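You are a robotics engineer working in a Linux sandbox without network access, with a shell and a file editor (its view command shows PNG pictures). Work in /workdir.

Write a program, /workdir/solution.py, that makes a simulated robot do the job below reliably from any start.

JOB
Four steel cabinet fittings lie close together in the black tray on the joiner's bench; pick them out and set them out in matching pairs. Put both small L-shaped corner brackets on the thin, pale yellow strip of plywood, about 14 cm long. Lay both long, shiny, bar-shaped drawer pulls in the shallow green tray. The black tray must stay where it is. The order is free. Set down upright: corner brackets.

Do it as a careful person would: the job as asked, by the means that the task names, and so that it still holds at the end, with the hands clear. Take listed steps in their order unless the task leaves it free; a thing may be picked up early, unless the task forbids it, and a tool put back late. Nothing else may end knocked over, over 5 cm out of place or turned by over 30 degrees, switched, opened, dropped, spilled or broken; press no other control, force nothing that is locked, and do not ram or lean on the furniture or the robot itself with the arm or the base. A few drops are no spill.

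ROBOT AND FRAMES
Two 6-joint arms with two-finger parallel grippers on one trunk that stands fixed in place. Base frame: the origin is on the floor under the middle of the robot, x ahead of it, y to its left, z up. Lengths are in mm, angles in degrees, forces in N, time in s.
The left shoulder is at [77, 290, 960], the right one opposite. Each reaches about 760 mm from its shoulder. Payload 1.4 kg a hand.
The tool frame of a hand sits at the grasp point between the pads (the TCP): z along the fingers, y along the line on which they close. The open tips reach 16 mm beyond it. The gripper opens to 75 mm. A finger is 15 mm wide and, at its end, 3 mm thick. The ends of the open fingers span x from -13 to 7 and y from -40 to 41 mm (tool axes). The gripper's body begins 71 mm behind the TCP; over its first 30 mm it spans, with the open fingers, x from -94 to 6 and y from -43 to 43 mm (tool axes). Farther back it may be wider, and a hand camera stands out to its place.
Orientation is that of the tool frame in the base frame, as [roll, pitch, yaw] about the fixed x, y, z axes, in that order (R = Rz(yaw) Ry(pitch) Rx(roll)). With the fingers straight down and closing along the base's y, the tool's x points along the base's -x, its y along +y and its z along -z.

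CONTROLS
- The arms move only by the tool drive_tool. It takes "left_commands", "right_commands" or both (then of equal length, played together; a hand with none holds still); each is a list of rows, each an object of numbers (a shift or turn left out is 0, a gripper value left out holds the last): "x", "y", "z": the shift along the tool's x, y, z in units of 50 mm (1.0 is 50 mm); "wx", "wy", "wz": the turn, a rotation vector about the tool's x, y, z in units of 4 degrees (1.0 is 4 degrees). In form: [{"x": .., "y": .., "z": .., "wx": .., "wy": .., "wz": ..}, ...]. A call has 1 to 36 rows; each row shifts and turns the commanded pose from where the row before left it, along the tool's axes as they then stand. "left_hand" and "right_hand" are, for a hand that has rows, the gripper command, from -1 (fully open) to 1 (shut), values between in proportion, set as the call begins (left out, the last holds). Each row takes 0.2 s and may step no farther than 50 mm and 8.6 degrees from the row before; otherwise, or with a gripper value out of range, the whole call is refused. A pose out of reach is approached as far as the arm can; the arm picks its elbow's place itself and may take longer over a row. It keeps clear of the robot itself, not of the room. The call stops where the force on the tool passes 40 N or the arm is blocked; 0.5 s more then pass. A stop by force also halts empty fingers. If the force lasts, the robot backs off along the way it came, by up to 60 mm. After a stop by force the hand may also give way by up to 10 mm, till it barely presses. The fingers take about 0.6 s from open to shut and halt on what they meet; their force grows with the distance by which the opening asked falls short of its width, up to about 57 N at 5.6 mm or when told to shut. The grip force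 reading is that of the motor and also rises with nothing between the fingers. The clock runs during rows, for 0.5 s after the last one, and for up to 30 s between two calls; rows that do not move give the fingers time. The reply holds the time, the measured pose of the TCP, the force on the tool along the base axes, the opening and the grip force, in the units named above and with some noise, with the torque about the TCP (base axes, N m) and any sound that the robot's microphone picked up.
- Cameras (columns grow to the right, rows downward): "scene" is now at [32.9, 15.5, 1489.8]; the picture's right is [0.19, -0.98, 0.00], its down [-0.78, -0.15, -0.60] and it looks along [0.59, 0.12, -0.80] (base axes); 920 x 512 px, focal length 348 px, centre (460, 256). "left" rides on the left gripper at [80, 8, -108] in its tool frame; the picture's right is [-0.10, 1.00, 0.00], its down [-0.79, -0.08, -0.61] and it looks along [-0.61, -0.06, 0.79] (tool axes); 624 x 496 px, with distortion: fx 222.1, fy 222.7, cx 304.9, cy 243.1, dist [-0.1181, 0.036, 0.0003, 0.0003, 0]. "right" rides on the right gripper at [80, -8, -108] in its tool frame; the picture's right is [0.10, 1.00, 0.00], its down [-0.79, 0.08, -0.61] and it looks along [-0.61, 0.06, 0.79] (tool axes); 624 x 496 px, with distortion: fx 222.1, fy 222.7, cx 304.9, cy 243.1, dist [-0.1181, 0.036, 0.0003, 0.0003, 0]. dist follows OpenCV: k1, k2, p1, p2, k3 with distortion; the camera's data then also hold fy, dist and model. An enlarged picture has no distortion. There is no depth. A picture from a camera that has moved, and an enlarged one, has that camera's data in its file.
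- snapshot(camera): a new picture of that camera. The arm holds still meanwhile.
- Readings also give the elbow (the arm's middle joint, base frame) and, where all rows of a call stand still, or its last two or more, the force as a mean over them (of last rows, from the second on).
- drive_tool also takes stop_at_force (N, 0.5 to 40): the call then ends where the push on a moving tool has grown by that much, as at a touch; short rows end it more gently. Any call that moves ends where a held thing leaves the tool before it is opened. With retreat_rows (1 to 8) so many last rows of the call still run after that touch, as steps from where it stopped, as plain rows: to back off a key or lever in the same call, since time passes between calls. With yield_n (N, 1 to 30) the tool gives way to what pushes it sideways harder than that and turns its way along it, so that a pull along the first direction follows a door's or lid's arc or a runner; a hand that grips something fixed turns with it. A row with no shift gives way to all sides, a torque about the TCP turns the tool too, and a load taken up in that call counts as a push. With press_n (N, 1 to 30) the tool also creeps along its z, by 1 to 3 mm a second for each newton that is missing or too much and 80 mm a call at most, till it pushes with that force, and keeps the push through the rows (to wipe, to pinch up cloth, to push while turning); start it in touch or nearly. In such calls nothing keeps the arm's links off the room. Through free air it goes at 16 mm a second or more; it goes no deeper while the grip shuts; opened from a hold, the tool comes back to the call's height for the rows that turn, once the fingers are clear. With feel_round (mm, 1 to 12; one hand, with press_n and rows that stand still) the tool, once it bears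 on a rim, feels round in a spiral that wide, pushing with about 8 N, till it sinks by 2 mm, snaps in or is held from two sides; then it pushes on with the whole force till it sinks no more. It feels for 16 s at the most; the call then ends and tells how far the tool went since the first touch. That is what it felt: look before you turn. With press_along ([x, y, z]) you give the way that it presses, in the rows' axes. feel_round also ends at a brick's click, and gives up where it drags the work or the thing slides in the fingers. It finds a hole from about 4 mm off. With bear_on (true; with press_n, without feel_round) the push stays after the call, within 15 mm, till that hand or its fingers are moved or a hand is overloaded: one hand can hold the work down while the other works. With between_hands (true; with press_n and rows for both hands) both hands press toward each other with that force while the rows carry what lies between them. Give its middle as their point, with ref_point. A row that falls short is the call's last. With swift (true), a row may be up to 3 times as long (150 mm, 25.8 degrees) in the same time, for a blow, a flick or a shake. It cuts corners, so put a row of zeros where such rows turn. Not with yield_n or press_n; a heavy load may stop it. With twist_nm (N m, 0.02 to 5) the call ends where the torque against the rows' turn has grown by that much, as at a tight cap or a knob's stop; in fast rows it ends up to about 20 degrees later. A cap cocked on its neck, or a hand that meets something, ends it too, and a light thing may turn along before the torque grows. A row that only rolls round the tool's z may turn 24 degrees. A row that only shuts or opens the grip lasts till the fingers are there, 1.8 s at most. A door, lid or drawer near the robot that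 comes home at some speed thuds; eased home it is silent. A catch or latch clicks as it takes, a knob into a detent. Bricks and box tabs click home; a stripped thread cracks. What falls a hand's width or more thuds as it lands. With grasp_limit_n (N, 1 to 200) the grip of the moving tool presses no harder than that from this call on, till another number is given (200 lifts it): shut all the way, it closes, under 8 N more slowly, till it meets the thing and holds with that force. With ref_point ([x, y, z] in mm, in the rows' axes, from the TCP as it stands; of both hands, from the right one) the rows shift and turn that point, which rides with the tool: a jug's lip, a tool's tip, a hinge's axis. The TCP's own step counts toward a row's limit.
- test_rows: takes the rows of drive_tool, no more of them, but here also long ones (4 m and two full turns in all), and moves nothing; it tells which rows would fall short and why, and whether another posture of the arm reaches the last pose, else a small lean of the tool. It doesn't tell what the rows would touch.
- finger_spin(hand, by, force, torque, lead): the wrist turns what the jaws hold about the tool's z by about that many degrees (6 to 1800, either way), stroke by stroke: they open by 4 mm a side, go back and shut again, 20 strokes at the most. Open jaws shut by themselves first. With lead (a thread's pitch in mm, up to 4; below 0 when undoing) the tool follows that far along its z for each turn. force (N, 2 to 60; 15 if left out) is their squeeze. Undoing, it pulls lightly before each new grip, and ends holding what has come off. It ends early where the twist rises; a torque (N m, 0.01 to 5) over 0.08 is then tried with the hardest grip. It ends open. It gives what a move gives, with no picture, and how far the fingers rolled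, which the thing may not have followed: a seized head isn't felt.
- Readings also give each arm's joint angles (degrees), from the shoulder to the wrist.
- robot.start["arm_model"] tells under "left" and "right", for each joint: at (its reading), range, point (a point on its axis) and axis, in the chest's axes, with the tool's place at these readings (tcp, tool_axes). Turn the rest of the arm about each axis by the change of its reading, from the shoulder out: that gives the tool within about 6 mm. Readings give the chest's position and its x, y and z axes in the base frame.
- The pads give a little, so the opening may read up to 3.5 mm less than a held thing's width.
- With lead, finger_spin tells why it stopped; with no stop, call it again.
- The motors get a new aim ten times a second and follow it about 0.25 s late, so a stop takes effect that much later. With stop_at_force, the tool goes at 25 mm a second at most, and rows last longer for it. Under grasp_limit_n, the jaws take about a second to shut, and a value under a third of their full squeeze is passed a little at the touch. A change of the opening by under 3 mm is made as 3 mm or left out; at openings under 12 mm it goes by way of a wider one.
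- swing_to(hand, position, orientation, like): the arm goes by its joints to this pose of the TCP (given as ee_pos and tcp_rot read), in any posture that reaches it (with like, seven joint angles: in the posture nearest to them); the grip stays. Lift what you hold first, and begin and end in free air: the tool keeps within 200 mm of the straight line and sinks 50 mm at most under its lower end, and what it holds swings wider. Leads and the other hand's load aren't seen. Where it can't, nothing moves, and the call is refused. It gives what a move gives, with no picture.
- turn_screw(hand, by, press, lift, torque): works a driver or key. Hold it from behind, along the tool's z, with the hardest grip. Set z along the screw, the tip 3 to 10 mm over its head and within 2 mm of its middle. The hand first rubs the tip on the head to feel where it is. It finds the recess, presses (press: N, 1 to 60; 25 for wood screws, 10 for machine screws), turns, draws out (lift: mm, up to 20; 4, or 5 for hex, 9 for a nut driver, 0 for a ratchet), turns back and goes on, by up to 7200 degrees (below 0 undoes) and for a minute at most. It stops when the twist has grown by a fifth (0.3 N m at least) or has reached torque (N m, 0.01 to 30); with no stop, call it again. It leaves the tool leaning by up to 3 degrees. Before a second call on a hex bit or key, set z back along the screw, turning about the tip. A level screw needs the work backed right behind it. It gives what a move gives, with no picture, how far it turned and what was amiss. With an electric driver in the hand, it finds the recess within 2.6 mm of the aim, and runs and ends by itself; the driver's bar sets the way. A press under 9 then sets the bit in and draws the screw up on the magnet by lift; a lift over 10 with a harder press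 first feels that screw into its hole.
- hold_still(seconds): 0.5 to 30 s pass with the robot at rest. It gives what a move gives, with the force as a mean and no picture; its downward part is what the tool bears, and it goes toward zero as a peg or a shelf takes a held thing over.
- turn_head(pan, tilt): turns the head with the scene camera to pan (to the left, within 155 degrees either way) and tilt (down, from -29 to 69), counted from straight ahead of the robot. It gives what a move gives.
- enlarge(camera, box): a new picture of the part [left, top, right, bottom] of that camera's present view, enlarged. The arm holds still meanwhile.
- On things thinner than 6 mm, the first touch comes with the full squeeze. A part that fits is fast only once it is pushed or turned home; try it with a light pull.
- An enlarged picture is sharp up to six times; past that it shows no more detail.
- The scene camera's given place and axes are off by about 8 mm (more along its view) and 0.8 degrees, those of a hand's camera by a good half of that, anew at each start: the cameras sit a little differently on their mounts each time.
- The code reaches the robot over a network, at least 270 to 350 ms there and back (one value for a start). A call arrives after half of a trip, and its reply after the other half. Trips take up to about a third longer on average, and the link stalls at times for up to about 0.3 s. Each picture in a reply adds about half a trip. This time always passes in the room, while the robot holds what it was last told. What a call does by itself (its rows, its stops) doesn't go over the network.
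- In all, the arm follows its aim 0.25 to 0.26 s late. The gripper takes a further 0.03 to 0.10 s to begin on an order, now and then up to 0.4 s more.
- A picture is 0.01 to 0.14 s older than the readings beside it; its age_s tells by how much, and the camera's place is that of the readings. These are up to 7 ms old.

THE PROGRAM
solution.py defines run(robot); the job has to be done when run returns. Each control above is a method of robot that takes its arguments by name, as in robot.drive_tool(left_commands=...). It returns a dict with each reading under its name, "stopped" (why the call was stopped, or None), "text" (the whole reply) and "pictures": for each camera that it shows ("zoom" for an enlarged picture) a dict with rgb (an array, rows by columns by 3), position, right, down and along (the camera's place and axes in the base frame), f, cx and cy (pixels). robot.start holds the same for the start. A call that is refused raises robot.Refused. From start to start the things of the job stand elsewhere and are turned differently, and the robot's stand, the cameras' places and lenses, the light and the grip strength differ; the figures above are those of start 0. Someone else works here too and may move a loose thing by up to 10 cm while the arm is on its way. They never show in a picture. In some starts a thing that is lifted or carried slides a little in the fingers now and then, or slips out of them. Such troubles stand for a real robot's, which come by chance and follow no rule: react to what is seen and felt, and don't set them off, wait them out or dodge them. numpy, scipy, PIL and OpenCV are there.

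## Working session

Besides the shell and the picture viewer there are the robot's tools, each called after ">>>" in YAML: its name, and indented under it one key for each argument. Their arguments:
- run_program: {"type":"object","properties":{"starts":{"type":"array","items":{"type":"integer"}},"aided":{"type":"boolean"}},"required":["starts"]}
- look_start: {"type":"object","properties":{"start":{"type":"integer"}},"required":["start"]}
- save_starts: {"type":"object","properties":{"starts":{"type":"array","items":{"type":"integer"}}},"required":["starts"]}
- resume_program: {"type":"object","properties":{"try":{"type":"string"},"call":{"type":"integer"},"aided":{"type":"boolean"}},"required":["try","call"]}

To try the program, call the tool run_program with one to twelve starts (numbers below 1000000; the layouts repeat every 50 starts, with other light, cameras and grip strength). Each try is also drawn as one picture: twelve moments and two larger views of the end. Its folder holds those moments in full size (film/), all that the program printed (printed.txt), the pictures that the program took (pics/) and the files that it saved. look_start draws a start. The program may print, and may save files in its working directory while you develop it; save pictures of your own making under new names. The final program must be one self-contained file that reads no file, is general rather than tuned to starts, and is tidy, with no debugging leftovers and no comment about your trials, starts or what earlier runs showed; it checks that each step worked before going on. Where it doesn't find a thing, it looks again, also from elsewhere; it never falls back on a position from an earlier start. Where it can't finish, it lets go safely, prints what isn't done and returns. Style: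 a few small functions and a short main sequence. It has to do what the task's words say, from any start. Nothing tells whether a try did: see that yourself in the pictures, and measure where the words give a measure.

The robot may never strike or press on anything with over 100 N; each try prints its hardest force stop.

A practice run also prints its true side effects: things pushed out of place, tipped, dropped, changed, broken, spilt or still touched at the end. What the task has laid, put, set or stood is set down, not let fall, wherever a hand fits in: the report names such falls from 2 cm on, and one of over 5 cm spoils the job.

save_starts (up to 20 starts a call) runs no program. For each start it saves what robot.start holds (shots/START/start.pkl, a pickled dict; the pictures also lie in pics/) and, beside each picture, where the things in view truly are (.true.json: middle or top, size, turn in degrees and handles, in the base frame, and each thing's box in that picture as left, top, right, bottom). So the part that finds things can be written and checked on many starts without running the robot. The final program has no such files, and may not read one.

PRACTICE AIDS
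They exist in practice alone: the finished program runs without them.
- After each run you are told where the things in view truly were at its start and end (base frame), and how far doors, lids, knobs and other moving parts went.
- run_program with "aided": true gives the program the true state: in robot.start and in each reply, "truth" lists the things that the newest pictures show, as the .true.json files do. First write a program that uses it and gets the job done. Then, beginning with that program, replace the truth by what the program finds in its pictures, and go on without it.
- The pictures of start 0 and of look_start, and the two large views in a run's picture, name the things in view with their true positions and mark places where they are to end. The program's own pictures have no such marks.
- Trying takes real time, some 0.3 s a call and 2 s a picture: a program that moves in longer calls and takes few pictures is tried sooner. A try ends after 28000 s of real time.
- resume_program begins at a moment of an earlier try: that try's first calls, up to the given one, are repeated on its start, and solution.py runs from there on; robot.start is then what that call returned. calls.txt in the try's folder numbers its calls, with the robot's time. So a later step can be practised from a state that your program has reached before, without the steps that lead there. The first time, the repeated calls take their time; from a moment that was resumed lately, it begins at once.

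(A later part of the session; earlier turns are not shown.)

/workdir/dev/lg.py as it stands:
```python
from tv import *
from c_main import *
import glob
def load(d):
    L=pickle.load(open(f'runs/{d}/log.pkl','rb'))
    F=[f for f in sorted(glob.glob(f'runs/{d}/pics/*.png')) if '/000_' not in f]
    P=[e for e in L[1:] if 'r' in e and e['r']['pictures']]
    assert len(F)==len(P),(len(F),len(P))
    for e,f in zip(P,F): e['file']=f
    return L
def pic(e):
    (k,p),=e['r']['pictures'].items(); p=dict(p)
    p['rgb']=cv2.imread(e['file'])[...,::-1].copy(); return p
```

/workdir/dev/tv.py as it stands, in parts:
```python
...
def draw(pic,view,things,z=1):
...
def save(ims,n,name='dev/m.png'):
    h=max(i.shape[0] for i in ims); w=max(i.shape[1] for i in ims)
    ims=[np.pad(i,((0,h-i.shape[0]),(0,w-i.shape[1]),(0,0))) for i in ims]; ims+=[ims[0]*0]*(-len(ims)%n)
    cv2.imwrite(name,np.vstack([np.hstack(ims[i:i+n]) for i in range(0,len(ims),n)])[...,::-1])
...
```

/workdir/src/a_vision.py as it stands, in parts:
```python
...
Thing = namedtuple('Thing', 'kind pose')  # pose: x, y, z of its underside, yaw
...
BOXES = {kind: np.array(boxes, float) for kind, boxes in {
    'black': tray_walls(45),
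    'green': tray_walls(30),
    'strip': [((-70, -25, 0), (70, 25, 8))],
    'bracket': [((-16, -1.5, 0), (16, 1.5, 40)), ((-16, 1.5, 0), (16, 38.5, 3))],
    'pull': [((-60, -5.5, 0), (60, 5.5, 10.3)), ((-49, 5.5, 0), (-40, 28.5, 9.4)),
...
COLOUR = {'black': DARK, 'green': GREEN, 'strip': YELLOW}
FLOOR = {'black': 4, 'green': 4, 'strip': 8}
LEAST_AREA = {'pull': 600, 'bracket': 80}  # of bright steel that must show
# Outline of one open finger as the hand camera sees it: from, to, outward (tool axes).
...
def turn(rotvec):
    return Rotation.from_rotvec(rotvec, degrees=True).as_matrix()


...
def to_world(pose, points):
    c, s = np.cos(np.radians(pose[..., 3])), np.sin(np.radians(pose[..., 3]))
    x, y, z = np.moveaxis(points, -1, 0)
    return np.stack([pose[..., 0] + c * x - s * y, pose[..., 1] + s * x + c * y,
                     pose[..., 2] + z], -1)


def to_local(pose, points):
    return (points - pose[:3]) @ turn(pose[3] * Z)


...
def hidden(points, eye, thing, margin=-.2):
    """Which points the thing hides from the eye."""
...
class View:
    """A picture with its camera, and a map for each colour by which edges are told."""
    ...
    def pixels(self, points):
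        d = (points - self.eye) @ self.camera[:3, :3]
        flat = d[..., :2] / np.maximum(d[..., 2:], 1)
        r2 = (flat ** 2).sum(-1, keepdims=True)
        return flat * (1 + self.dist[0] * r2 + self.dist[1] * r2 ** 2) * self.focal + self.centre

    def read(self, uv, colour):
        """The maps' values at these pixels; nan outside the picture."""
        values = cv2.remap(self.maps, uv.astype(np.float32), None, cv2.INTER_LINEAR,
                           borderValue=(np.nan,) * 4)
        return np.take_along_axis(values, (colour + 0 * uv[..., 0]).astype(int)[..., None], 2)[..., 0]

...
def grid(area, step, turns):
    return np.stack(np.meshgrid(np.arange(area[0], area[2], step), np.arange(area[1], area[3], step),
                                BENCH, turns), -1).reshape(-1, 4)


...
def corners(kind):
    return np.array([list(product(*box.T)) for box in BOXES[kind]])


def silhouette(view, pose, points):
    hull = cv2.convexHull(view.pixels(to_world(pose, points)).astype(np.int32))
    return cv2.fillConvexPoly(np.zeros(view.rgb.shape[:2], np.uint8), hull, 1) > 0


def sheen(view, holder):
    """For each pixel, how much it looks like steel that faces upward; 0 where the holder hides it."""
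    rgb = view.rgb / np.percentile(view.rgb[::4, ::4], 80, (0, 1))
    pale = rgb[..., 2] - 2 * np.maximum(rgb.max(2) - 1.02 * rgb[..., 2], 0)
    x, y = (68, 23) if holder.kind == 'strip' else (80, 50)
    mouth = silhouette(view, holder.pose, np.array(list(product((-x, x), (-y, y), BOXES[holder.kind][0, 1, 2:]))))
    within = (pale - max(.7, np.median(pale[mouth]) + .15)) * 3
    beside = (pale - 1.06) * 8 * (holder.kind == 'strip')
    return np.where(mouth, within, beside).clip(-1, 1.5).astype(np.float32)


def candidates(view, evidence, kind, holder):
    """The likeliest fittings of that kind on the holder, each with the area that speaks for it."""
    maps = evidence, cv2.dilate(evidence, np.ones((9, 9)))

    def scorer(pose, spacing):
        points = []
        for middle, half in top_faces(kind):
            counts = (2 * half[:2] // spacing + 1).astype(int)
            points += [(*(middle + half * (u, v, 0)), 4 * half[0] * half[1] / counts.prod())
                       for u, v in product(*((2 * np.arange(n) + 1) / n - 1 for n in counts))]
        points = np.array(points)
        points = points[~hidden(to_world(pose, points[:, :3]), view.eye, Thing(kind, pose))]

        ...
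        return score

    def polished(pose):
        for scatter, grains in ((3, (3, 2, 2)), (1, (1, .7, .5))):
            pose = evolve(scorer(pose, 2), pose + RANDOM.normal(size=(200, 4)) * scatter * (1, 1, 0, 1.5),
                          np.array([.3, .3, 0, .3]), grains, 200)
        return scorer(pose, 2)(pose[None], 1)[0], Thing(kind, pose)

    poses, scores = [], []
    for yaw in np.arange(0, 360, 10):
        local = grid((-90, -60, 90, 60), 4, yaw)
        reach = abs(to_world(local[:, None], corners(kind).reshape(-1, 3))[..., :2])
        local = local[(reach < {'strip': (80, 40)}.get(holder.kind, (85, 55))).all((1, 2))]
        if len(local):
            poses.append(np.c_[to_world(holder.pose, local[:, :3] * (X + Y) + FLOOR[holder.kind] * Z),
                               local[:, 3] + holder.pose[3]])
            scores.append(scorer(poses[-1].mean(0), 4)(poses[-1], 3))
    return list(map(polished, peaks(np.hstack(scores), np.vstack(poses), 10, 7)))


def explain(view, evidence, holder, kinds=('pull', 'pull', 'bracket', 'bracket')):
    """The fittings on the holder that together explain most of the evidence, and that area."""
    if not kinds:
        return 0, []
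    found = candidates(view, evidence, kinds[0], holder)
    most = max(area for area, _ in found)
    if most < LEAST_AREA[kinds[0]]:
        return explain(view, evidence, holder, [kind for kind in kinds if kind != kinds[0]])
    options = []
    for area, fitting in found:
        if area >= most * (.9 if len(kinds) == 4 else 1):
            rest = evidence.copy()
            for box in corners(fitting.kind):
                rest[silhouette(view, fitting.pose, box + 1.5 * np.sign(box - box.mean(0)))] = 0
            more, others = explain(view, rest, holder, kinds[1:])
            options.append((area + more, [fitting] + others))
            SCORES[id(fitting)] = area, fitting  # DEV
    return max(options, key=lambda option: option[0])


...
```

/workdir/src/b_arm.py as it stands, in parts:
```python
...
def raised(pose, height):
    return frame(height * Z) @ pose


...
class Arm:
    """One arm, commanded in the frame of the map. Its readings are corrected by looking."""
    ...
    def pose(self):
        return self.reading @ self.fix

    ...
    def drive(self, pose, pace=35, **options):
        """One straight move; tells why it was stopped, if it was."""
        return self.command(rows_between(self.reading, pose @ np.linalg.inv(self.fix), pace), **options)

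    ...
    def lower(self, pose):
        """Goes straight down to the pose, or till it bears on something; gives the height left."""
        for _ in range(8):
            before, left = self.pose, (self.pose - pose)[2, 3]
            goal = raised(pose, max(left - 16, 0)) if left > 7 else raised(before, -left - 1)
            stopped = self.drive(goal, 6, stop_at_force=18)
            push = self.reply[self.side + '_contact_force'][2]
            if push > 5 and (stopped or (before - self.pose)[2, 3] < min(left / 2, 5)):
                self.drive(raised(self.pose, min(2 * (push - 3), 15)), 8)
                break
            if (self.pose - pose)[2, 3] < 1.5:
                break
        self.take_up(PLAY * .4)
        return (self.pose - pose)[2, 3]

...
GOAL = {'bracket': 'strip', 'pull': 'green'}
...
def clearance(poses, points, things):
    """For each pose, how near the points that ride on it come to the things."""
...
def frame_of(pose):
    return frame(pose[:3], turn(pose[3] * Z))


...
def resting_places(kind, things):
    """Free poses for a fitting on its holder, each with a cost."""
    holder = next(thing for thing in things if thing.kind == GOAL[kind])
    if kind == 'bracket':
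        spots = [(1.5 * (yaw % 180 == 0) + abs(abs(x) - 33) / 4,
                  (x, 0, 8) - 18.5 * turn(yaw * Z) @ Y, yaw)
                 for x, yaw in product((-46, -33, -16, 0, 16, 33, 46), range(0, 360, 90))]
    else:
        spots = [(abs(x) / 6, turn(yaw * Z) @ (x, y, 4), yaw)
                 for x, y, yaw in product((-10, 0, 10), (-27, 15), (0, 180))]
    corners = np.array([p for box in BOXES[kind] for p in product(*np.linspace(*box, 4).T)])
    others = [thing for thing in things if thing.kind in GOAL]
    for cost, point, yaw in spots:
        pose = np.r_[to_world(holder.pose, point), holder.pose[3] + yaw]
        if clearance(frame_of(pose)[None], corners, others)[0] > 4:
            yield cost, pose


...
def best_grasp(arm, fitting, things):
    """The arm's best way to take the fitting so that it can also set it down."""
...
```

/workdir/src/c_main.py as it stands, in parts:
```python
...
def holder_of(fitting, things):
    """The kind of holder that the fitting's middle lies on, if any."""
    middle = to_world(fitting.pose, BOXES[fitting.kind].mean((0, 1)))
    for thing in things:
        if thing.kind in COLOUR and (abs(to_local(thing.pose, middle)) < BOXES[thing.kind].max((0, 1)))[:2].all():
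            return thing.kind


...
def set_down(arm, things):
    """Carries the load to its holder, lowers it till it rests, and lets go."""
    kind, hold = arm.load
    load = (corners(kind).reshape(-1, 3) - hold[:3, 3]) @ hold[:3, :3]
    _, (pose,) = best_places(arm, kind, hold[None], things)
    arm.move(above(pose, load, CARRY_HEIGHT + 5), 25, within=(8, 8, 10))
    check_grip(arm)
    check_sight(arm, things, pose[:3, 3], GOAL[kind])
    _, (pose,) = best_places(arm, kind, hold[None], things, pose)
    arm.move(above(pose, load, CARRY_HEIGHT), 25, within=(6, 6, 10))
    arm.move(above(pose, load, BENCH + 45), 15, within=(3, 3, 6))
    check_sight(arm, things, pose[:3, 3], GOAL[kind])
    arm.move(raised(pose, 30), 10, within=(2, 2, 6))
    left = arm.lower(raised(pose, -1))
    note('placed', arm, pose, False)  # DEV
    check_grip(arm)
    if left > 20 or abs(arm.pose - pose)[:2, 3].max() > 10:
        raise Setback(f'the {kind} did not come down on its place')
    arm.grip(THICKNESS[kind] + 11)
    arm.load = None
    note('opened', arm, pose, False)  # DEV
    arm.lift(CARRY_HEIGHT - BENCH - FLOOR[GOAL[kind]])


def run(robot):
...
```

View /workdir/dev/m.png

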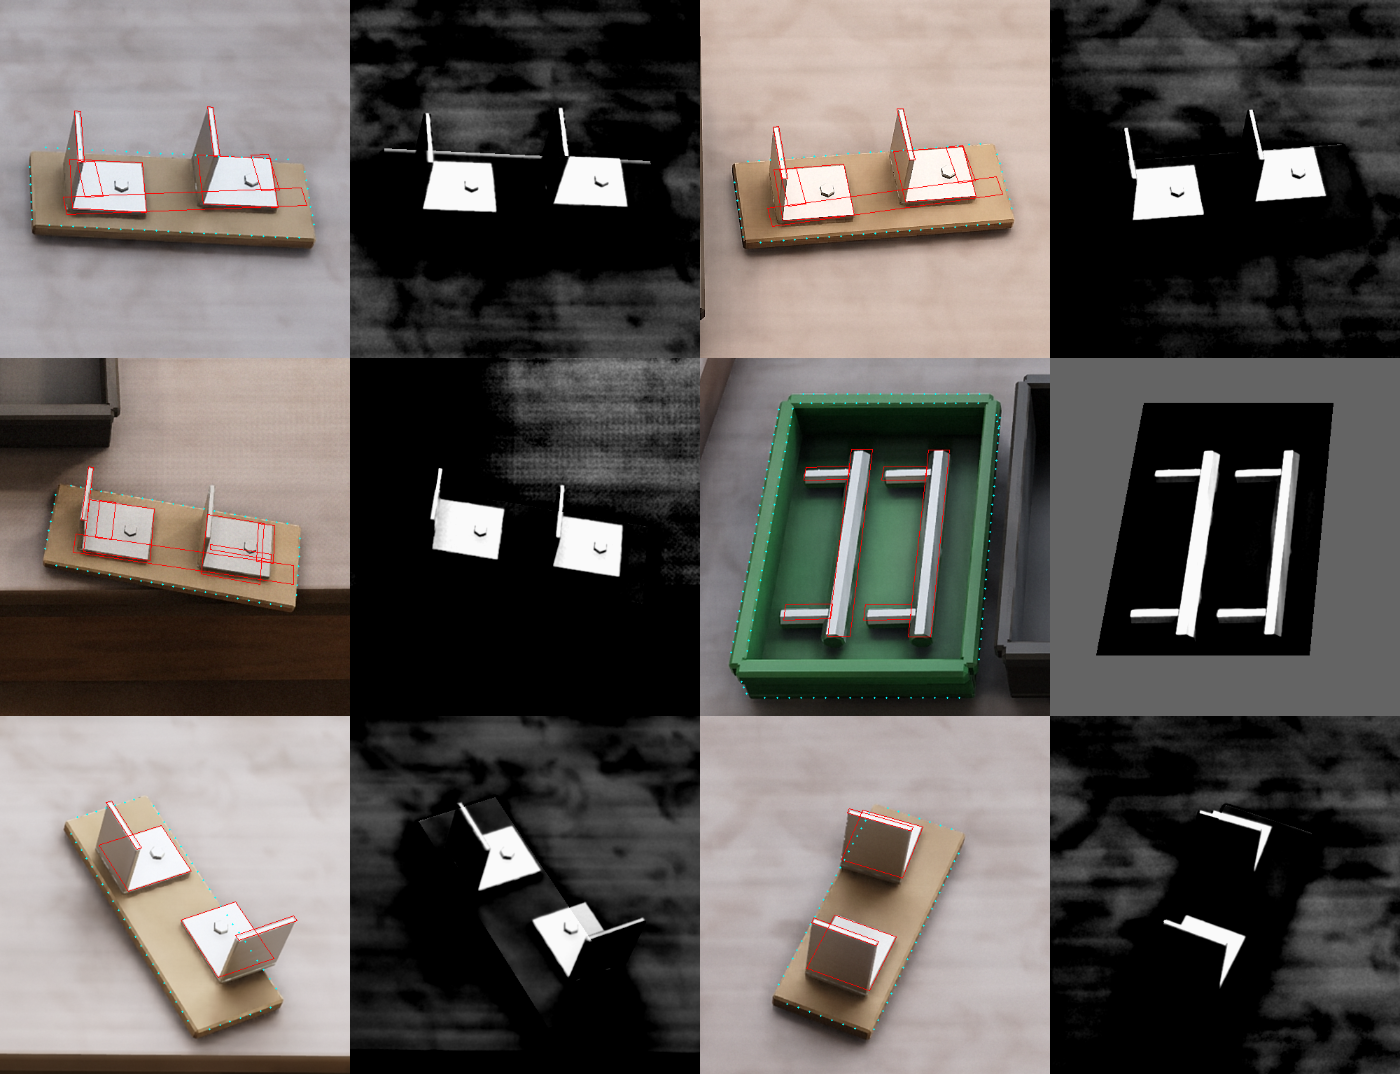

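```bash
cd /workdir && cat > dev/pl.py <<'EOF'
# tool pose in the fitting's frame at pick and at place
from lg import *
def desc(H):
    z=H[:3,2]; s=np.sign(z[0]); return '(%5.1f %5.1f %5.1f t%2.0f l%3.0f)'%(H[0,3]*s,H[1,3],H[2,3],np.degrees(np.arctan2(abs(z[0]),-z[2])),np.degrees(np.arcsin(H[2,1]))*s)
for d in sorted(glob.glob('runs/'+sys.argv[1])):
    L=load(d[5:]); sv=[(i,[Thing(*t) for t in e['things']]) for i,e in enumerate(L) if e['call']=='survey']
    for i,e in enumerate(L):
        if e['call']=='note' and e['tag']=='shut': pk=(i,e)
        if e['call']=='note' and e['tag']=='placed':
            try: a=[t for j,t in sv if j<pk[0]][-1]; b=[t for j,t in sv if j>i][0]
            except IndexError: continue
            fa=min((t for t in a if t.kind in GOAL),key=lambda t:np.linalg.norm(to_local(t.pose,pk[1]['pose'][:3,3])[:2]*[.2,1]))
            if fa.kind!=sys.argv[2]: continue
            c=[t for t in b if t.kind==fa.kind]; fb=min(c,key=lambda t:np.linalg.norm((t.pose[:3]-e['pose'][:3,3])[:2]))
            h=next(t for t in b if t.kind==GOAL[fa.kind]); ctr=to_local(h.pose,to_world(fb.pose,np.array([0,18.5*(fa.kind=='bracket'),0])))
            print(d[9:],e['side'][0],'pick',desc(np.linalg.inv(frame_of(fa.pose))@pk[1]['pose']),'place',desc(np.linalg.inv(frame_of(fb.pose))@e['pose']),'miss',(e['pose']-e['goal'])[:3,3].round(),'at',ctr[:2].round())
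EOF
python3 dev/pl.py '011*' bracket
```

```text
start106 l pick ( -4.1  -0.5  39.2 t40 l  0) place ( -1.9   1.7  38.7 t40 l  0) miss [ 0. -1. -0.] at [-34.  -2.]
start106 r pick ( -1.6  -0.1  38.4 t30 l  0) place (  0.3   0.1  37.2 t30 l  0) miss [-1. -0. -1.] at [33. -2.]
start107 r pick (  1.0   1.0  36.2 t25 l  0) place (  3.0   0.7  37.2 t25 l  0) miss [0. 0. 1.] at [-32.  -3.]
start107 r pick (  5.4   0.8  39.0 t31 l  9) place (  5.9  -3.1  38.8 t30 l  1) miss [ 2.  0. -0.] at [37. -0.]
start109 r pick ( -0.4   3.1  38.9 t31 l  1) place ( -0.3   0.4  40.3 t32 l -0) miss [8. 0. 1.] at [32.  6.]
start109 r pick (  5.3  -0.8  37.0 t26 l 16) place (  6.0   0.6  38.2 t25 l  0) miss [ 0. -0.  1.] at [34.  2.]
start112 r pick ( -0.9   0.6  40.7 t25 l  0) place ( -2.0   0.8  41.4 t26 l -0) miss [4. 1. 1.] at [-32.  -5.]
start112 r pick ( -0.2  -1.5  39.8 t25 l -0) place (  1.3  -1.8  38.9 t25 l -0) miss [ 1.  1. -1.] at [33.  0.]
start113 r pick (  1.8   0.8  39.3 t26 l  1) place (  1.8   0.1  40.5 t26 l -0) miss [3. 1. 1.] at [33.  2.]
start119 l pick ( -3.2   1.1  37.2 t41 l  0) place ( -3.4  -0.7  37.7 t41 l -0) miss [ 1. -3.  0.] at [-34.  -4.]
start119 l pick ( -2.1   2.4  37.9 t35 l  0) place ( -0.4   1.2  38.4 t36 l  0) miss [ 1. -2.  1.] at [32. -1.]
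start126 r pick (  1.2  -0.1  38.1 t40 l -0) place (  3.5  -2.7  40.5 t40 l  1) miss [ 3. -0.  2.] at [-27.  -2.]
start126 r pick (  1.1  -1.3  44.1 t40 l  4) place ( -9.1   0.4  47.6 t54 l  0) miss [-0.  0.  1.] at [34.  2.]
start136 r pick ( -2.3  -0.4  39.2 t35 l -0) place (  5.9   0.1  38.3 t35 l -0) miss [ 0. -0. -1.] at [25. -1.]
start136 r pick (  5.3  -0.7  35.7 t27 l 20) place (  3.6  -0.0  36.1 t25 l  0) miss [-0.  0.  0.] at [-31.  -1.]
start137 r pick ( -0.2  -0.2  37.5 t25 l -0) place ( -4.3  -3.6  38.2 t26 l -1) miss [1. 0. 1.] at [-34.  -4.]
start137 r pick ( -1.5  -1.4  35.3 t25 l -0) place (  0.2  -1.9  35.6 t25 l  0) miss [0. 0. 0.] at [-32.   1.]
start139 l pick ( -3.8   1.3  39.5 t40 l  0) place ( -7.6   1.3  45.1 t41 l -1) miss [ 5. -5.  6.] at [28. -8.]
start139 r pick (  0.8   0.2  36.3 t25 l  0) place ( -0.9  -0.6  36.6 t25 l  0) miss [1. 0. 0.] at [34.  4.]
start143 r pick (  0.8   1.9  38.7 t31 l  5) place (  6.8   3.3  37.2 t30 l  0) miss [ 2.  0. -1.] at [30.  0.]
start143 l pick ( -6.5   1.7  37.7 t46 l 17) place ( -6.9   3.7  38.8 t48 l  1) miss [ 6. -8.  1.] at [-31. -15.]
start149 r pick (  1.1   1.2  38.1 t25 l  0) place (  2.8   1.3  42.4 t26 l  0) miss [1. 0. 4.] at [-33.  -1.]
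start149 r pick ( -0.2   0.8  44.3 t40 l  5) place ( -4.1  -3.7  49.9 t43 l  2) miss [6. 4. 6.] at [40. 10.]
```

```bash
cd /workdir && cat > dev/tn.py <<'EOF'
# trace before the k-th note with a tag:  RUN tag k back [fwd]
import subprocess,sys
from lg import *
L=load(sys.argv[1]); idx=[i for i,e in enumerate(L) if e['call']=='note' and e['tag']==sys.argv[2]]; n=L[idx[int(sys.argv[3])]-1]['n']
subprocess.run(['python3','dev/tr.py',sys.argv[1],str(n-int(sys.argv[4])),str(n+int((sys.argv+['0'])[5]))])
EOF
python3 dev/tn.py 011_start109 placed 1 7; echo; python3 dev/tn.py 011_start139 placed 0 7; echo; python3 dev/tn.py 011_start143 placed 3 9; echo;  python3 dev/tn.py 011_start149 placed 3 8
```

```text
88 r 181.1 4 cmd [ -4.9  -1.1 -15.9] at [565.7, -215.2, 843.2] F [-3.5, -0.8, 0.3] w 2.0 {'stop_at_force': 18}   
89 r 182.4 2 cmd [ 0.   0.  -4.4] at [566.9, -214.8, 842.5] F [-3.4, -0.6, 2.3] w 2.0 {'stop_at_force': 18}   
90 r 183.6 2 cmd [ 0.   0.  -3.7] at [568.5, -214.8, 842.6] F [-1.1, -0.9, 3.1] w 2.0 {'stop_at_force': 18}   
91 r 184.9 2 cmd [ 0.   0.  -3.8] at [570.0, -214.3, 842.3] F [-0.6, 0.7, 4.4] w 2.0 {'stop_at_force': 18}   
92 r 186.2 2 cmd [ 0.  -0.  -3.5] at [571.9, -214.7, 841.8] F [0.0, 0.4, 3.8] w 2.0 {'stop_at_force': 18}   
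93 r 187.4 2 cmd [ 0.  -0.  -3.1] at [573.4, -214.9, 841.4] F [0.0, 0.5, 5.6] w 2.0 {'stop_at_force': 18}   
94 r 188.7 2 cmd [-0.   0.   5.2] at [573.7, -215.0, 841.5] F [-1.5, -0.5, 3.2] w 2.0    
95 r 189.9 2 cmd [2.4 0.3 7.1] at [574.0, -215.3, 842.1] F [-6.0, -1.1, -0.5] w 2.0    
    placed [7.7 0.2 1.4]

39 l  81.0 3 cmd [  0.5   1.9 -23.6] at [362.8, 35.0, 890.2] F [-0.2, -0.8, 1.7] w 2.0    
40 /050_left.png 
   look [-1.5 -0.   0.6] [-0.7 -0.4 -0.8] [0.74 0.71 0.79 0.71 0.47 0.  ]
41 l  86.3 3 cmd [ -1.    1.6 -13.5] at [362.6, 35.9, 875.3] F [-0.6, 0.0, 1.6] w 2.0    
42 l  88.0 4 cmd [ -0.6   0.5 -16. ] at [361.8, 36.9, 858.4] F [-0.8, 1.2, 1.7] w 2.0 {'stop_at_force': 18}   
43 l  89.6 4 cmd [  0.4  -0.7 -12.8] at [364.5, 33.0, 852.1] F [-0.9, -0.3, 4.8] w 2.0 {'stop_at_force': 18}   
44 l  91.1 3 cmd [ 0.1 -0.1 -7.4] at [366.2, 31.6, 851.4] F [0.0, 0.0, 7.5] w 2.0 {'stop_at_force': 18}   
45 l  92.6 3 cmd [-0.  0.  9.] at [366.7, 31.7, 851.9] F [0.1, 1.1, 3.5] w 2.0    
46 l  93.9 2 cmd [ 1.7 -1.6  5.4] at [367.0, 31.8, 852.3] F [0.2, -1.3, 0.4] w 2.0    
    placed [ 5.  -4.5  5.6]

173 l 342.1 2 cmd [ 1.1 -1.1  6.3] at [455.6, -199.1, 873.1] F [2.4, -2.8, -1.1] w 2.1    
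174 l 343.8 4 cmd [  0.6  -0.4 -16. ] at [455.2, -198.7, 860.3] F [1.1, -0.4, 0.7] w 2.1 {'stop_at_force': 18}   
175 l 345.5 4 cmd [  0.9  -0.7 -16. ] at [456.2, -199.6, 848.3] F [-3.3, 4.3, 0.5] w 2.1 {'stop_at_force': 18}   
176 l 346.9 3 cmd [ 0.  -0.1 -6. ] at [457.7, -201.5, 846.5] F [-0.2, 0.9, 1.2] w 2.1 {'stop_at_force': 18}   
177 l 348.2 2 cmd [ 0.  -0.  -4.3] at [460.0, -203.5, 844.6] F [-0.7, -0.1, 1.4] w 2.1 {'stop_at_force': 18}   
178 l 349.4 2 cmd [ 0.  -0.  -2.5] at [460.1, -204.4, 844.8] F [2.4, -2.5, 2.2] w 2.1 {'stop_at_force': 18}   
179 l 350.6 2 cmd [ 0.  -0.  -2.8] at [461.4, -205.7, 844.6] F [3.1, -3.6, 3.8] w 2.1 {'stop_at_force': 18}   
180 l 351.9 2 cmd [ 0.  -0.  -2.7] at [461.7, -206.9, 844.4] F [3.4, -3.9, 3.6] w 2.1 {'stop_at_force': 18}   
181 l 353.1 2 cmd [ 0.  -0.  -2.5] at [462.1, -207.8, 844.4] F [3.0, -3.7, 3.2] w 2.1 {'stop_at_force': 18}   
182 l 354.4 2 cmd [ 1.5 -1.9  8.8] at [461.9, -207.9, 844.7] F [0.5, -0.9, 0.9] w 2.1    
    placed [ 5.7 -8.4  0.9]

161 r 320.7 2 cmd [-1.   0.8 -4.7] at [626.3, -140.5, 885.2] F [11.4, 1.6, 0.3] w 1.9    
162 r 322.4 4 cmd [  0.8   0.6 -15.9] at [626.6, -140.1, 870.3] F [2.8, 0.4, -1.7] w 1.9 {'stop_at_force': 18}   
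163 r 323.8 3 cmd [  0.7   0.3 -11.2] at [629.5, -139.1, 866.5] F [8.9, 0.5, 0.6] w 1.9 {'stop_at_force': 18}   
164 r 325.2 3 cmd [-2.4 -0.8 -7.5] at [629.3, -139.5, 866.0] F [6.2, 1.0, 1.6] w 1.9 {'stop_at_force': 18}   
165 r 326.6 3 cmd [ 0.1  0.1 -7.8] at [630.9, -138.1, 865.9] F [9.6, 0.4, 4.9] w 1.9 {'stop_at_force': 18}   
166 r 328.1 3 cmd [ 0.1  0.1 -7.6] at [630.8, -137.9, 865.4] F [8.0, 1.5, 4.6] w 1.9 {'stop_at_force': 18}   
167 r 329.5 3 cmd [ 0.1  0.1 -7. ] at [632.6, -136.7, 865.1] F [5.4, 0.4, 5.7] w 1.9 {'stop_at_force': 18}   
168 r 330.7 2 cmd [-0.  -0.   5.4] at [632.6, -136.9, 865.5] F [-0.9, 0.0, 3.8] w 1.9    
169 r 331.9 2 cmd [2.  0.6 8. ] at [632.5, -136.5, 866.1] F [-7.2, -0.1, -0.2] w 1.9    
    placed [5.8 3.6 5.5]
```

```bash
cd /workdir && cat > dev/t16.py <<'EOF'
from lg import *
R=[]
for d in sorted(glob.glob('runs/01[01]*')):
    L=[e for e in load(d[5:]) if e['call']=='drive_tool']; i=0
    while i<len(L):
        if 'stop_at_force' not in L[i]['kw']: i+=1; continue
        j=i
        while j<len(L) and 'stop_at_force' in L[j]['kw']: j+=1
        s='left' if 'left_commands' in L[i]['kw'] else 'right'
        P=np.array([e['r'][s+'_ee_pos'] for e in L[i-1:j]]); F=np.array([e['r'][s+'_contact_force'] for e in L[i-1:j]])
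        C=[(Rotation.from_euler('xyz',e['r'][s+'_tcp_rot'],degrees=True).as_matrix()@np.sum([[q.get(k,0) for k in 'xyz'] for q in e['kw'][s+'_commands']],0)*50)[2] for e in L[i:j]]
        for k in range(1,len(P)):
            R.append((F[k,2],P[k-1,2]-P[k,2],-C[k-1],P[k,2]-P[-1,2],len(P)-1-k,np.hypot(*(P[k]-P[k-1])[:2]),np.hypot(*(P[-1]-P[k])[:2])))
        i=j
R=np.array(R); print(len(R))
free=R[:,3]>3
print('F in free air',np.percentile(R[free,0],[50,90,97,99,100]).round(1))
slow=R[:,1]<np.minimum(R[:,2]/2,4)
for lo,hi in ((-9,1),(1,1.5),(1.5,2),(2,2.5),(2.5,3),(3,4),(4,5),(5,99)):
    m=slow&(R[:,0]>=lo)&(R[:,0]<hi)&(R[:,4]>0)
    print(lo,hi,'later sink',np.sort(R[m,3]).round().astype(int).tolist(),'later drift',np.round(R[m,6].mean(),1) if m.any() else '')
EOF
python3 dev/t16.py
```

```text
505
F in free air [1.1 2.1 2.6 2.9 3.7]
-9 1 later sink [0, 1, 1, 2, 2, 2, 2, 2, 2, 2, 3, 3, 3, 24, 49] later drift 3.1
1 1.5 later sink [0, 2, 2, 4, 5, 8, 22] later drift 3.0
1.5 2 later sink [0, 1, 1] later drift 2.7
2 2.5 later sink [0, 0, 1, 1, 4] later drift 2.7
2.5 3 later sink [0, 1] later drift 0.8
3 4 later sink [0, 0, 0, 0, 1, 1, 3] later drift 2.0
4 5 later sink [0, 0, 0, 1, 1] later drift 1.8
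5 99 later sink [] later drift 
```

```bash
cd /workdir && cat > dev/t17.py <<'EOF'
from lg import *
class R: pass
for a in sys.argv[1:]:
    d,k=a.split(':'); L=load(d); r=R(); r.start=dict(L[0]['r']); r.start['pictures']={h:dict(p,rgb=np.zeros((50,50,3),np.uint8)) for h,p in L[0]['r']['pictures'].items()}
    th=[Thing(*t) for t in [e for e in L if e['call']=='survey'][int(k)]['things']]; arm=Arm(r,'left')
    g=th[0]
    for t in th[3:]: print(t.kind,holder_of(t,th),to_local(g.pose,t.pose[:3]).round(1),round(t.pose[3]-g.pose[3],1))
    f=next(t for t in th if t.kind=='pull' and holder_of(t,th)=='black'); others=[t for t in th if t is not f]
    print([(c,to_local(g.pose,p[:3]).round().tolist(),round(p[3]-g.pose[3])) for c,p in resting_places('pull',others)])
    print(best_grasp(arm,f,th).cost)
EOF
python3 dev/t17.py 011_start139:3 011_start119:3 011_start119:4
```

```text
pull green [ 0.1 11.4  4. ] 1.5
pull black [  69.6 -116.     4. ] -1.2
bracket strip [ -55.4 -217.4    8. ] 173.0
bracket strip [ -47.  -193.8    8. ] -6.8
[(1.6666666666666667, [10.0, -15.0, 4.0], 180), (0.0, [0.0, -15.0, 4.0], 180), (1.6666666666666667, [-10.0, -15.0, 4.0], 180)]
inf
pull green [ 2.2 11.3  4. ] 0.6
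pull black [  -5.4 -106.7    4. ] 0.1
bracket strip [-167.7 -328.1    8. ] 300.8
bracket strip [-112.5 -292.5    8. ] 301.2
[(1.6666666666666667, [10.0, -15.0, 4.0], 180), (0.0, [-0.0, -15.0, 4.0], 180), (1.6666666666666667, [-10.0, -15.0, 4.0], 180)]
inf
pull green [ 2.1 12.3  4. ] 0.2
pull black [  -5.5 -106.7    4. ] -0.0
bracket strip [-167.6 -328.3    8. ] 300.9
bracket strip [-112.4 -292.7    8. ] 301.4
[(1.6666666666666667, [-10.0, -27.0, 4.0], 0), (1.6666666666666667, [10.0, -15.0, 4.0], 180), (0.0, [0.0, -27.0, 4.0], 0), (0.0, [-0.0, -15.0, 4.0], 180), (1.6666666666666667, [10.0, -27.0, 4.0], 0), (1.6666666666666667, [-10.0, -15.0, 4.0], 180)]
5.760506889036135/workdir/src/a_vision.py:160: RuntimeWarning: invalid value encountered in divide
  yellow = (self.rgb[..., :2].min(2) - self.rgb[..., 2]) / np.percentile(self.rgb[..., 1], 80)
```

```bash
cd /workdir && python3 - <<'EOF'
s=open('src/b_arm.py').read()
s=s.replace('''        spots = [(abs(x) / 6, turn(yaw * Z) @ (x, y, 4), yaw)
                 for x, y, yaw in product((-10, 0, 10), (-27, 15), (0, 180))]''','''        spots = [(abs(x) / 6 + (y < -30), turn(yaw * Z) @ (x, y, 4), yaw)
                 for x, y, yaw in product((-10, 0, 10), (-31, -27, 16), (0, 180))]''')
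s=s.replace('''        if clearance(frame_of(pose)[None], corners, others)[0] > 4:
            yield cost, pose''','''        room = clearance(frame_of(pose)[None], corners, others)[0]
        if room > 1.5:
            yield cost + max(6 - room, 0), pose''')
s=s.replace('''            if push > 5 and (stopped or (before - self.pose)[2, 3] < min(left / 2, 5)):
                self.drive(raised(self.pose, min(2 * (push - 3), 15)), 8)
                break
''','''            if push > 5:
                self.drive(raised(self.pose, min(2 * (push - 3), 15)), 8)
            if push > 4.5 or push > 2.3 and (before - self.pose)[2, 3] < min(left / 2, 4):
                break
''').replace("            stopped = self.drive(goal, 6, stop_at_force=18)","            self.drive(goal, 6, stop_at_force=18)")
open('src/b_arm.py','w').write(s)
s=open('src/a_vision.py').read()
s=s.replace("{'pull': 600, 'bracket': 80}","{'pull': 800, 'bracket': 80}").replace("np.median(pale[mouth]) + .15","np.percentile(pale[mouth], 50 if holder.kind == 'strip' else 70) + .2").replace("np.vstack(poses), 10, 7)))","np.vstack(poses), 10, 10)))")
open('src/a_vision.py','w').write(s)
s=open('src/c_main.py').read()
s=s.replace("arm.lower(raised(pose, -1))","arm.lower(pose)")
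open('src/c_main.py','w').write(s)
EOF
cat > dev/t18.py <<'EOF'
from lg import *
sh={k:[] for k in COLOUR}
for d in sorted(glob.glob('runs/011*')):
    L=load(d[5:]); seen=[]
    for e in L:
        if e['call']=='look':
            th=[Thing(*t) for t in e['things']]; j=int(np.argmin([np.hypot(*(t.pose[:2]-e['focus'][:2])) for t in th[:3]])); sh[th[j].kind].append(e['shares'][j])
    i=[i for i,e in enumerate(L) if e['call']=='close' and e['holder'][0]=='strip'][-1]; e=L[i]; v=View(pic(L[i-1])); v.camera=e['camera']
    rgb=v.rgb/np.percentile(v.rgb[::4,::4],80,(0,1)); rgb=cv2.GaussianBlur(rgb,(0,0),1.5); ex=rgb[...,2]/rgb[...,0]-1; o=d[9:]
    for f,_ in e['found']:
        if f[0]!='bracket': continue
        f=Thing(*f); P=to_world(f.pose,np.array([[x,y,3.] for x in range(-13,14,2) for y in range(4,37,2)])); P=P[~hidden(P,v.eye,f,1.5)]
        if len(P)<10: continue
        u,w=v.pixels(P).astype(int).T; o+=' foot %s ex %s'%(np.percentile(rgb[w,u,2],[10,50,90]).round(2),np.percentile(ex[w,u],[10,50]).round(2))
    m=(rgb[...,2]>.8)&(rgb[...,2]<1.08)&(ex>-.1); print(o,'bench',np.percentile(rgb[...,2][m],[97]).round(2),np.percentile(ex[m],[50,90,98]).round(2))
for k in sh: print(k,np.sort(sh[k])[:10].round(2))
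EOF
python3 dev/t18.py
```

```text
start106 bench [1.03] [-0.01  0.01  0.02]
start107 bench [1.03] [0.   0.01 0.02]
start109 bench [1.03] [-0.01  0.01  0.01]
start112 bench [1.03] [-0.01  0.01  0.02]
start113 bench [1.02] [-0.    0.01  0.01]
start119 bench [1.03] [-0.01  0.01  0.02]
start126 bench [1.05] [-0.    0.01  0.02]
start136 bench [1.02] [-0.02  0.01  0.03]
start137 bench [1.07] [0.   0.01 0.02]
start139 bench [1.05] [0.   0.02 0.08]
start143 bench [1.03] [-0.    0.01  0.01]
start149 bench [1.04] [-0.01  0.01  0.01]
black [0.55 0.58 0.59 0.59 0.59 0.6  0.61 0.61 0.61 0.62]
green [0.63 0.65 0.65 0.65 0.66 0.67 0.67 0.67 0.67 0.68]
strip [0.59 0.68 0.69 0.7  0.74 0.76 0.76 0.76 0.77 0.79]
```

```bash
cd /workdir && sed -i 's/hidden(P,v.eye,f,1.5)/hidden(P,v.eye,f)/; s/runs\/011\*/runs\/01[01]*/; s/for f,_ in e\[.found.\]:/for f in [t for t in [x for x in L if x["call"]=="survey"][-1]["things"] if holder_of(Thing(*t),[Thing(*e["holder"])])]:/' dev/t18.py && sed -i "s/if f\[0\]!='bracket'/if f[0]!='bracket'/" dev/t18.py && python3 dev/t18.py 2>&1 | head -20
```

```text
start0 foot [0.6  1.22 1.28] ex [-0.26  0.09] foot [0.82 1.32 1.33] ex [-0.19  0.1 ] bench [1.03] [-0.01  0.01  0.01]
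start17 foot [1.3  1.38 1.38] ex [0.05 0.06] foot [1.17 1.32 1.36] ex [0.05 0.06] bench [1.04] [-0.01  0.01  0.01]
start26 foot [0.82 0.83 0.84] ex [-0.2  -0.19] bench [1.04] [0.   0.01 0.02]
start29 foot [1.11 1.2  1.22] ex [0.06 0.07] foot [1.19 1.23 1.25] ex [0.07 0.07] bench [1.03] [-0.    0.01  0.01]
start3 foot [1.01 1.12 1.19] ex [0.03 0.08] foot [1.21 1.22 1.22] ex [0.03 0.04] bench [1.04] [-0.    0.01  0.01]
start36 foot [0.76 1.29 1.3 ] ex [-0.23  0.11] foot [0.87 1.33 1.34] ex [-0.05  0.12] bench [1.03] [-0.01  0.01  0.02]
start5 foot [0.44 0.9  1.16] ex [-0.03  0.04] bench [1.03] [-0.    0.01  0.02]
start8 foot [1.16 1.18 1.19] ex [0.02 0.02] foot [1.15 1.2  1.2 ] ex [0.01 0.02] bench [1.03] [-0.    0.01  0.01]
start106 foot [1.21 1.27 1.29] ex [0.1  0.12] foot [1.24 1.32 1.34] ex [0.1  0.13] bench [1.03] [-0.01  0.01  0.02]
start107 foot [1.16 1.25 1.37] ex [0.11 0.12] foot [1.4  1.43 1.45] ex [0.13 0.14] bench [1.03] [0.   0.01 0.02]
start109 foot [0.77 1.36 1.38] ex [-0.17  0.04] foot [1.3  1.37 1.38] ex [0.04 0.05] bench [1.03] [-0.01  0.01  0.01]
start112 foot [1.25 1.31 1.33] ex [0.09 0.1 ] foot [1.28 1.33 1.34] ex [0.09 0.11] bench [1.03] [-0.01  0.01  0.02]
start113 foot [1.14 1.19 1.19] ex [0.06 0.06] bench [1.02] [-0.    0.01  0.01]
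start119 foot [1.15 1.22 1.27] ex [0.09 0.1 ] foot [1.24 1.29 1.3 ] ex [0.1 0.1] bench [1.03] [-0.01  0.01  0.02]
start126 foot [1.29 1.31 1.32] ex [0.03 0.03] foot [1.3  1.32 1.32] ex [0.03 0.03] bench [1.05] [-0.    0.01  0.02]
start136 foot [1.06 1.1  1.1 ] ex [0.09 0.1 ] foot [1.09 1.1  1.1 ] ex [0.1 0.1] bench [1.02] [-0.02  0.01  0.03]
start137 foot [1.14 1.22 1.27] ex [0.12 0.12] foot [1.17 1.24 1.26] ex [0.12 0.12] bench [1.07] [0.   0.01 0.02]
start139 foot [1.2  1.27 1.3 ] ex [0.1  0.11] foot [0.65 0.96 1.1 ] ex [0.04 0.08] bench [1.05] [0.   0.02 0.08]
start143 foot [1.17 1.22 1.23] ex [0.05 0.06] foot [1.16 1.21 1.22] ex [0.05 0.06] bench [1.03] [-0.    0.01  0.01]
start149 foot [1.22 1.25 1.31] ex [0.06 0.06] bench [1.04] [-0.01  0.01  0.01]
```

```bash
cd /workdir && python3 - <<'EOF'
s=open('src/a_vision.py').read()
a=s.index("def sheen("); b=s.index("def candidates(")
s=s[:a]+'''def sheen(view, holder):
    """For each pixel, how much it looks like steel that faces upward; 0 where a tray hides it."""
    rgb = view.rgb / np.percentile(view.rgb[::4, ::4], 80, (0, 1))
    pale = 3 * rgb[..., 2] - 2 * rgb[..., :2].max(2)
    evidence = np.clip((pale - 1.1) * 5, -.7, 1.5) * (holder.kind in ('strip', 'bench'))
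    if holder.kind != 'bench':
        x, y, z = BOXES[holder.kind].max((0, 1)) - ((2, 2, 0) if holder.kind == 'strip' else (8, 8, 0))
        mouth = silhouette(view, holder.pose, np.array(list(product((-x, x), (-y, y), (z,)))))
        floor = np.percentile(pale[mouth], 50 if holder.kind == 'strip' else 70)
        evidence[mouth] = np.clip((pale[mouth] - max(.7, floor + .2)) * 3, -1, 1.5)
    return evidence.astype(np.float32)


def blotted(view, evidence, fittings):
    """The evidence without what these fittings account for."""
    rest = evidence.copy()
    for fitting in fittings:
        for box in corners(fitting.kind):
            rest[silhouette(view, fitting.pose, box + 1.5 * np.sign(box - box.mean(0)))] = 0
    return rest


'''+s[b:]
s=s.replace("grid((-90, -60, 90, 60), 4, yaw)","grid((-x, -y, x, y), 4, yaw)").replace("    poses, scores = [], []\n","    poses, scores, (x, y) = [], [], ROOM[holder.kind]\n")
s=s.replace("local[(reach < {'strip': (80, 40)}.get(holder.kind, (85, 55))).all((1, 2))]","local[(reach < (x, y)).all((1, 2))]")
s=s.replace("FLOOR = {'black': 4, 'green': 4, 'strip': 8}","FLOOR = {'black': 4, 'green': 4, 'strip': 8, 'bench': 0}\nROOM = {'black': (85, 55), 'green': (85, 55), 'strip': (80, 40), 'bench': (210, 260)}  # half sizes")
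a=s.index("def explain(")
s=s[:a]+'''def explain(view, evidence, holder, kinds):
    """The fittings of these kinds that together explain most of the evidence, and that area."""
    if not kinds:
        return 0, []
    found = candidates(view, evidence, kinds[0], holder)
    most = max(area for area, _ in found)
    if most < LEAST_AREA[kinds[0]] * (.5 if holder.kind == 'black' else 1):
        REST.append((holder.kind, kinds[0], most))  # DEV
        return explain(view, evidence, holder, [kind for kind in kinds if kind != kinds[0]])
    options = []
    for area, fitting in found:
        if area >= most * (.9 if len(kinds) == 4 else 1):
            more, others = explain(view, blotted(view, evidence, [fitting]), holder, kinds[1:])
            options.append((area + more, [fitting] + others))
            SCORES[id(fitting)] = area, fitting  # DEV
    return max(options, key=lambda option: option[0])


def find_fittings(view, holder, known, kinds):
    """Those fittings of these kinds that lie on the holder, besides the known ones."""
    return explain(view, blotted(view, sheen(view, holder), known), holder, kinds)[1]
SCORES, REST = {}, []  # DEV
'''
s=s.replace("{'pull': 800, 'bracket': 80}","{'pull': 800, 'bracket': 180}")
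open('src/a_vision.py','w').write(s)
EOF
cat > dev/t19.py <<'EOF'
# detector over all logged close views; compares with nominal places (black) or with the logged find
from lg import *
import a_vision as A
from multiprocessing import Pool
NOM=[('bracket',(-62.5,-33),270),('bracket',(-2.5,-33),270),('pull',(-10,-11.5),0),('pull',(-5,22.5),0)]
def work(d):
    L=load(d); out=[]; C=[i for i,e in enumerate(L) if e['call']=='close']
    for k in range(0,min(len(C),15)-2,3):
        if k//3 not in eval(sys.argv[2]): continue
        o='%s:%d '%(d,k//3); known=[]; A.REST.clear()
        for i in C[k:k+3]:
            e=L[i]; v=View(pic(L[i-1])); v.camera=e['camera']; h=Thing(*e['holder'])
            F=A.find_fittings(v,h,known,['pull','pull','bracket','bracket']); known+=F
            for f in F:
                o+='%s%s%.0f'%(f.kind[0],h.kind[0],A.SCORES[id(f)][0])
                if h.kind=='black':
                    e=min((np.r_[to_local(h.pose,f.pose[:3])[:2]-p,(f.pose[3]-h.pose[3]-y+180)%360-180] for kk,p,y in NOM if kk==f.kind),key=np.linalg.norm)
                    if abs(e).max()>2.5: o+='!%s'%e.round()
                o+=' '
        r={}
        for h,kk,m in A.REST: r[kk[0]+h[0]]=max(r.get(kk[0]+h[0],-999),m)
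        out.append(o+('' if len(known)==4 else 'COUNT ')+'| '+' '.join('%s%.0f'%x for x in r.items() if x[1]>(30 if x[0][0]=='b' else 300)))
    return out
if __name__=='__main__':
    for r in Pool(2).map(work,[d[5:] for d in sorted(glob.glob('runs/'+sys.argv[1]))]): print('\n'.join(r))
EOF
time python3 dev/t19.py '011*' '(0,1,2,3,4)'
```

```text
011_start106:0 pb1150 pb1148 bb496 bb212 | 
011_start106:1 pg1262 pb1143 bb472 bb205 | 
011_start106:2 pg1264 pb1141 bb625 bs1359 | 
011_start106:3 pg1261 pg1263 bb685 bs1359 | 
011_start106:4 pg1264 pg1262 bs1354 bs1038 | ps488
011_start107:0 pb1152 pb1152 bb496 bb253 | 
011_start107:1 pg1211 pb1139 bb501 bb240 | 
011_start107:2 pg1214 pb1136 bb507 bs730 | 
011_start107:3 pg1226 pg1212 bb508 bs730 | 
011_start107:4 pg1211 pg1227 bs728 bs561 | 
011_start109:0 pb1140 pb1135 bb486 bb343 | 
011_start109:1 pg1253 pb1108 bb487 bb354 | 
011_start109:2 pg1253 pb1130 bb495 bs1521 | 
011_start109:3 pg1256 pg1218 bb502 bs1516 | 
011_start109:4 pg1256 pg1217 bs1622 bs1519 | ps619
011_start112:0 pb1184 pb1195 bb604 bb591 | 
011_start112:1 pb1179 pb1181 bb771 bs1559 | 
011_start112:2 pg1248 pb1174 bb777 bs1562 | 
011_start112:3 pg1253 pb1174 bs1668 bs1558 | ps625
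011_start112:4 pg1260 pg1226 bs1669 bs1567 | ps620
011_start113:0 pb1135 pb1148 bb549 bb281 | 
011_start113:1 pb1125 pb1138 bb679 bs1243 | 
011_start113:2 pg1185 pb1118 bb674 bs1244 | 
011_start113:3 pg1186 pb1118 bb676 bs1244 | 
011_start113:4 pg1187 pb1117 bb673 bs1243 | 
011_start119:0 pb1160 pb1182 bb576![-0.  1. -3.] bb368 | 
011_start119:1 pb1168 pb1185 bb744 bs1352 | 
011_start119:2 pg1264 pb1177 bb749 bs1355 | 
011_start119:3 pg1264 pb1169 bs1337 bs1242 | ps467
011_start119:4 pg1265 pb1170 bs1330 bs1226 | ps470
011_start126:0 pb1188 pb1169 bb500 bb372 | 
011_start126:1 pg1191 pb1148 bb503 bb346 | 
011_start126:2 pg1191 pb1155 bb504 bs415 | 
011_start126:3 pg1184 pg1188 bb513 bs431 | 
011_start126:4 pg1181 pg1178 bs1777 bs419 | 
011_start136:0 pb1131 pb1084 bb392 bb110![-0.  4.  1.] | 
011_start136:1 pb1065 pb1127 bb392 bs1509 | 
011_start136:2 pg1237 pb1136 bb419 bs1510 | 
011_start136:3 pg1237 pb1115 bs1504 bs1457 | ps534
011_start136:4 pg1236 pg1191 bs1494 bs1451 | ps524
011_start137:0 pb1099![3. 1. 0.] pb1111 bb577 bb376 | 
011_start137:1 pb1145![3. 1. 0.] pb1131 bb719 bs1720 | bb36
011_start137:2 pg1154 pb1144 bb746 bs1722 | 
011_start137:3 pg1201 pb1157 bs1818 bs1703 | ps684
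011_start137:4 pg1203 pb1159 bs1813 bs1712 | ps687
011_start139:0 pb1183 pb1176 bb670 bb489 | 
011_start139:1 pb1190 pb1177 bb813 bs821 | 
011_start139:2 pg1264 pb1175 bb866 bs845 | 
011_start139:3 pg1265 pb1178 bs1825 bs811 | ps470
011_start139:4 pg1265 pb1176 bs1829 bs813 | ps469
011_start143:0 pb1088 pb1058 bb310 bb238 | bb87
011_start143:1 pg1198 pb1045 bb309 bb245 | 
011_start143:2 pg1203 pb1064![-0.  6. -3.] bb313 bs1222 | 
011_start143:3 pg1221 pg1213 bb311 bs1222 | bg131
011_start143:4 pg1237 pg1219 bs1228 bs1033 | bg119 ps445
011_start149:0 pb1172 pb1165 bb492 bb347 | 
011_start149:1 pg1256 pb1156 bb489 bb344 | 
011_start149:2 pg1257 pb1157 bb596 bs641 | 
011_start149:3 pg1208 pg1256 bb508 bs592 | 
011_start149:4 pg1254 pg1210 bs638 bs325 | 
real	3m36.413s
user	7m4.736s
sys	0m0.286s
```

```bash
cd /workdir && cat > dev/t20.py <<'EOF'
from lg import *
import a_vision as A
ims=[]
for a in sys.argv[1:]:
    d,k,j=a.split(':'); L=load(d); C=[i for i,e in enumerate(L) if e['call']=='close']; i=C[int(k)*3+int(j)]; e=L[i]
    p=pic(L[i-1]); v=View(p); v.camera=e['camera']; h=Thing(*e['holder']); A.LEAST_AREA['bracket']=100; F=A.find_fittings(v,h,[],['pull','pull','bracket','bracket'])
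    print(a,[(f[0],to_local(h.pose,f[1][:3])[:2].round(1).tolist(),round((f[1][3]-h.pose[3])%360),round(A.SCORES[id(f)][0])) for f in F])
    ev=((sheen(v,h)+1)*100).astype(np.uint8); uv=v.pixels(h.pose[:3]+[0,0,20]).astype(int); x0=max(uv[0]-230,0)
    ims+=[x[:,x0:x0+460] for x in (draw(p,v,F+[h]),np.dstack([ev]*3))]
save(ims,4)
EOF
python3 dev/t20.py 011_start136:0:1 011_start143:0:1 011_start143:2:1 011_start143:3:0
```

```text
011_start136:0:1 [('pull', [-5.6, 22.8], 360, 1132), ('pull', [-10.2, -11.0], 360, 1083), ('bracket', [-3.0, -32.4], 270, 392), ('bracket', [-62.7, -29.2], 271, 111)]
011_start143:0:1 [('pull', [-5.8, 22.4], 0, 1087), ('pull', [-10.2, -11.1], 0, 1058), ('bracket', [-3.2, -31.9], 270, 310), ('bracket', [-63.5, -32.8], 272, 228)]
011_start143:2:1 [('pull', [-10.0, -5.4], 357, 1063), ('bracket', [-3.1, -33.4], 270, 314)]
011_start143:3:0 [('pull', [2.0, 10.5], 1, 1227), ('pull', [3.7, -26.1], 0, 1209)]
```

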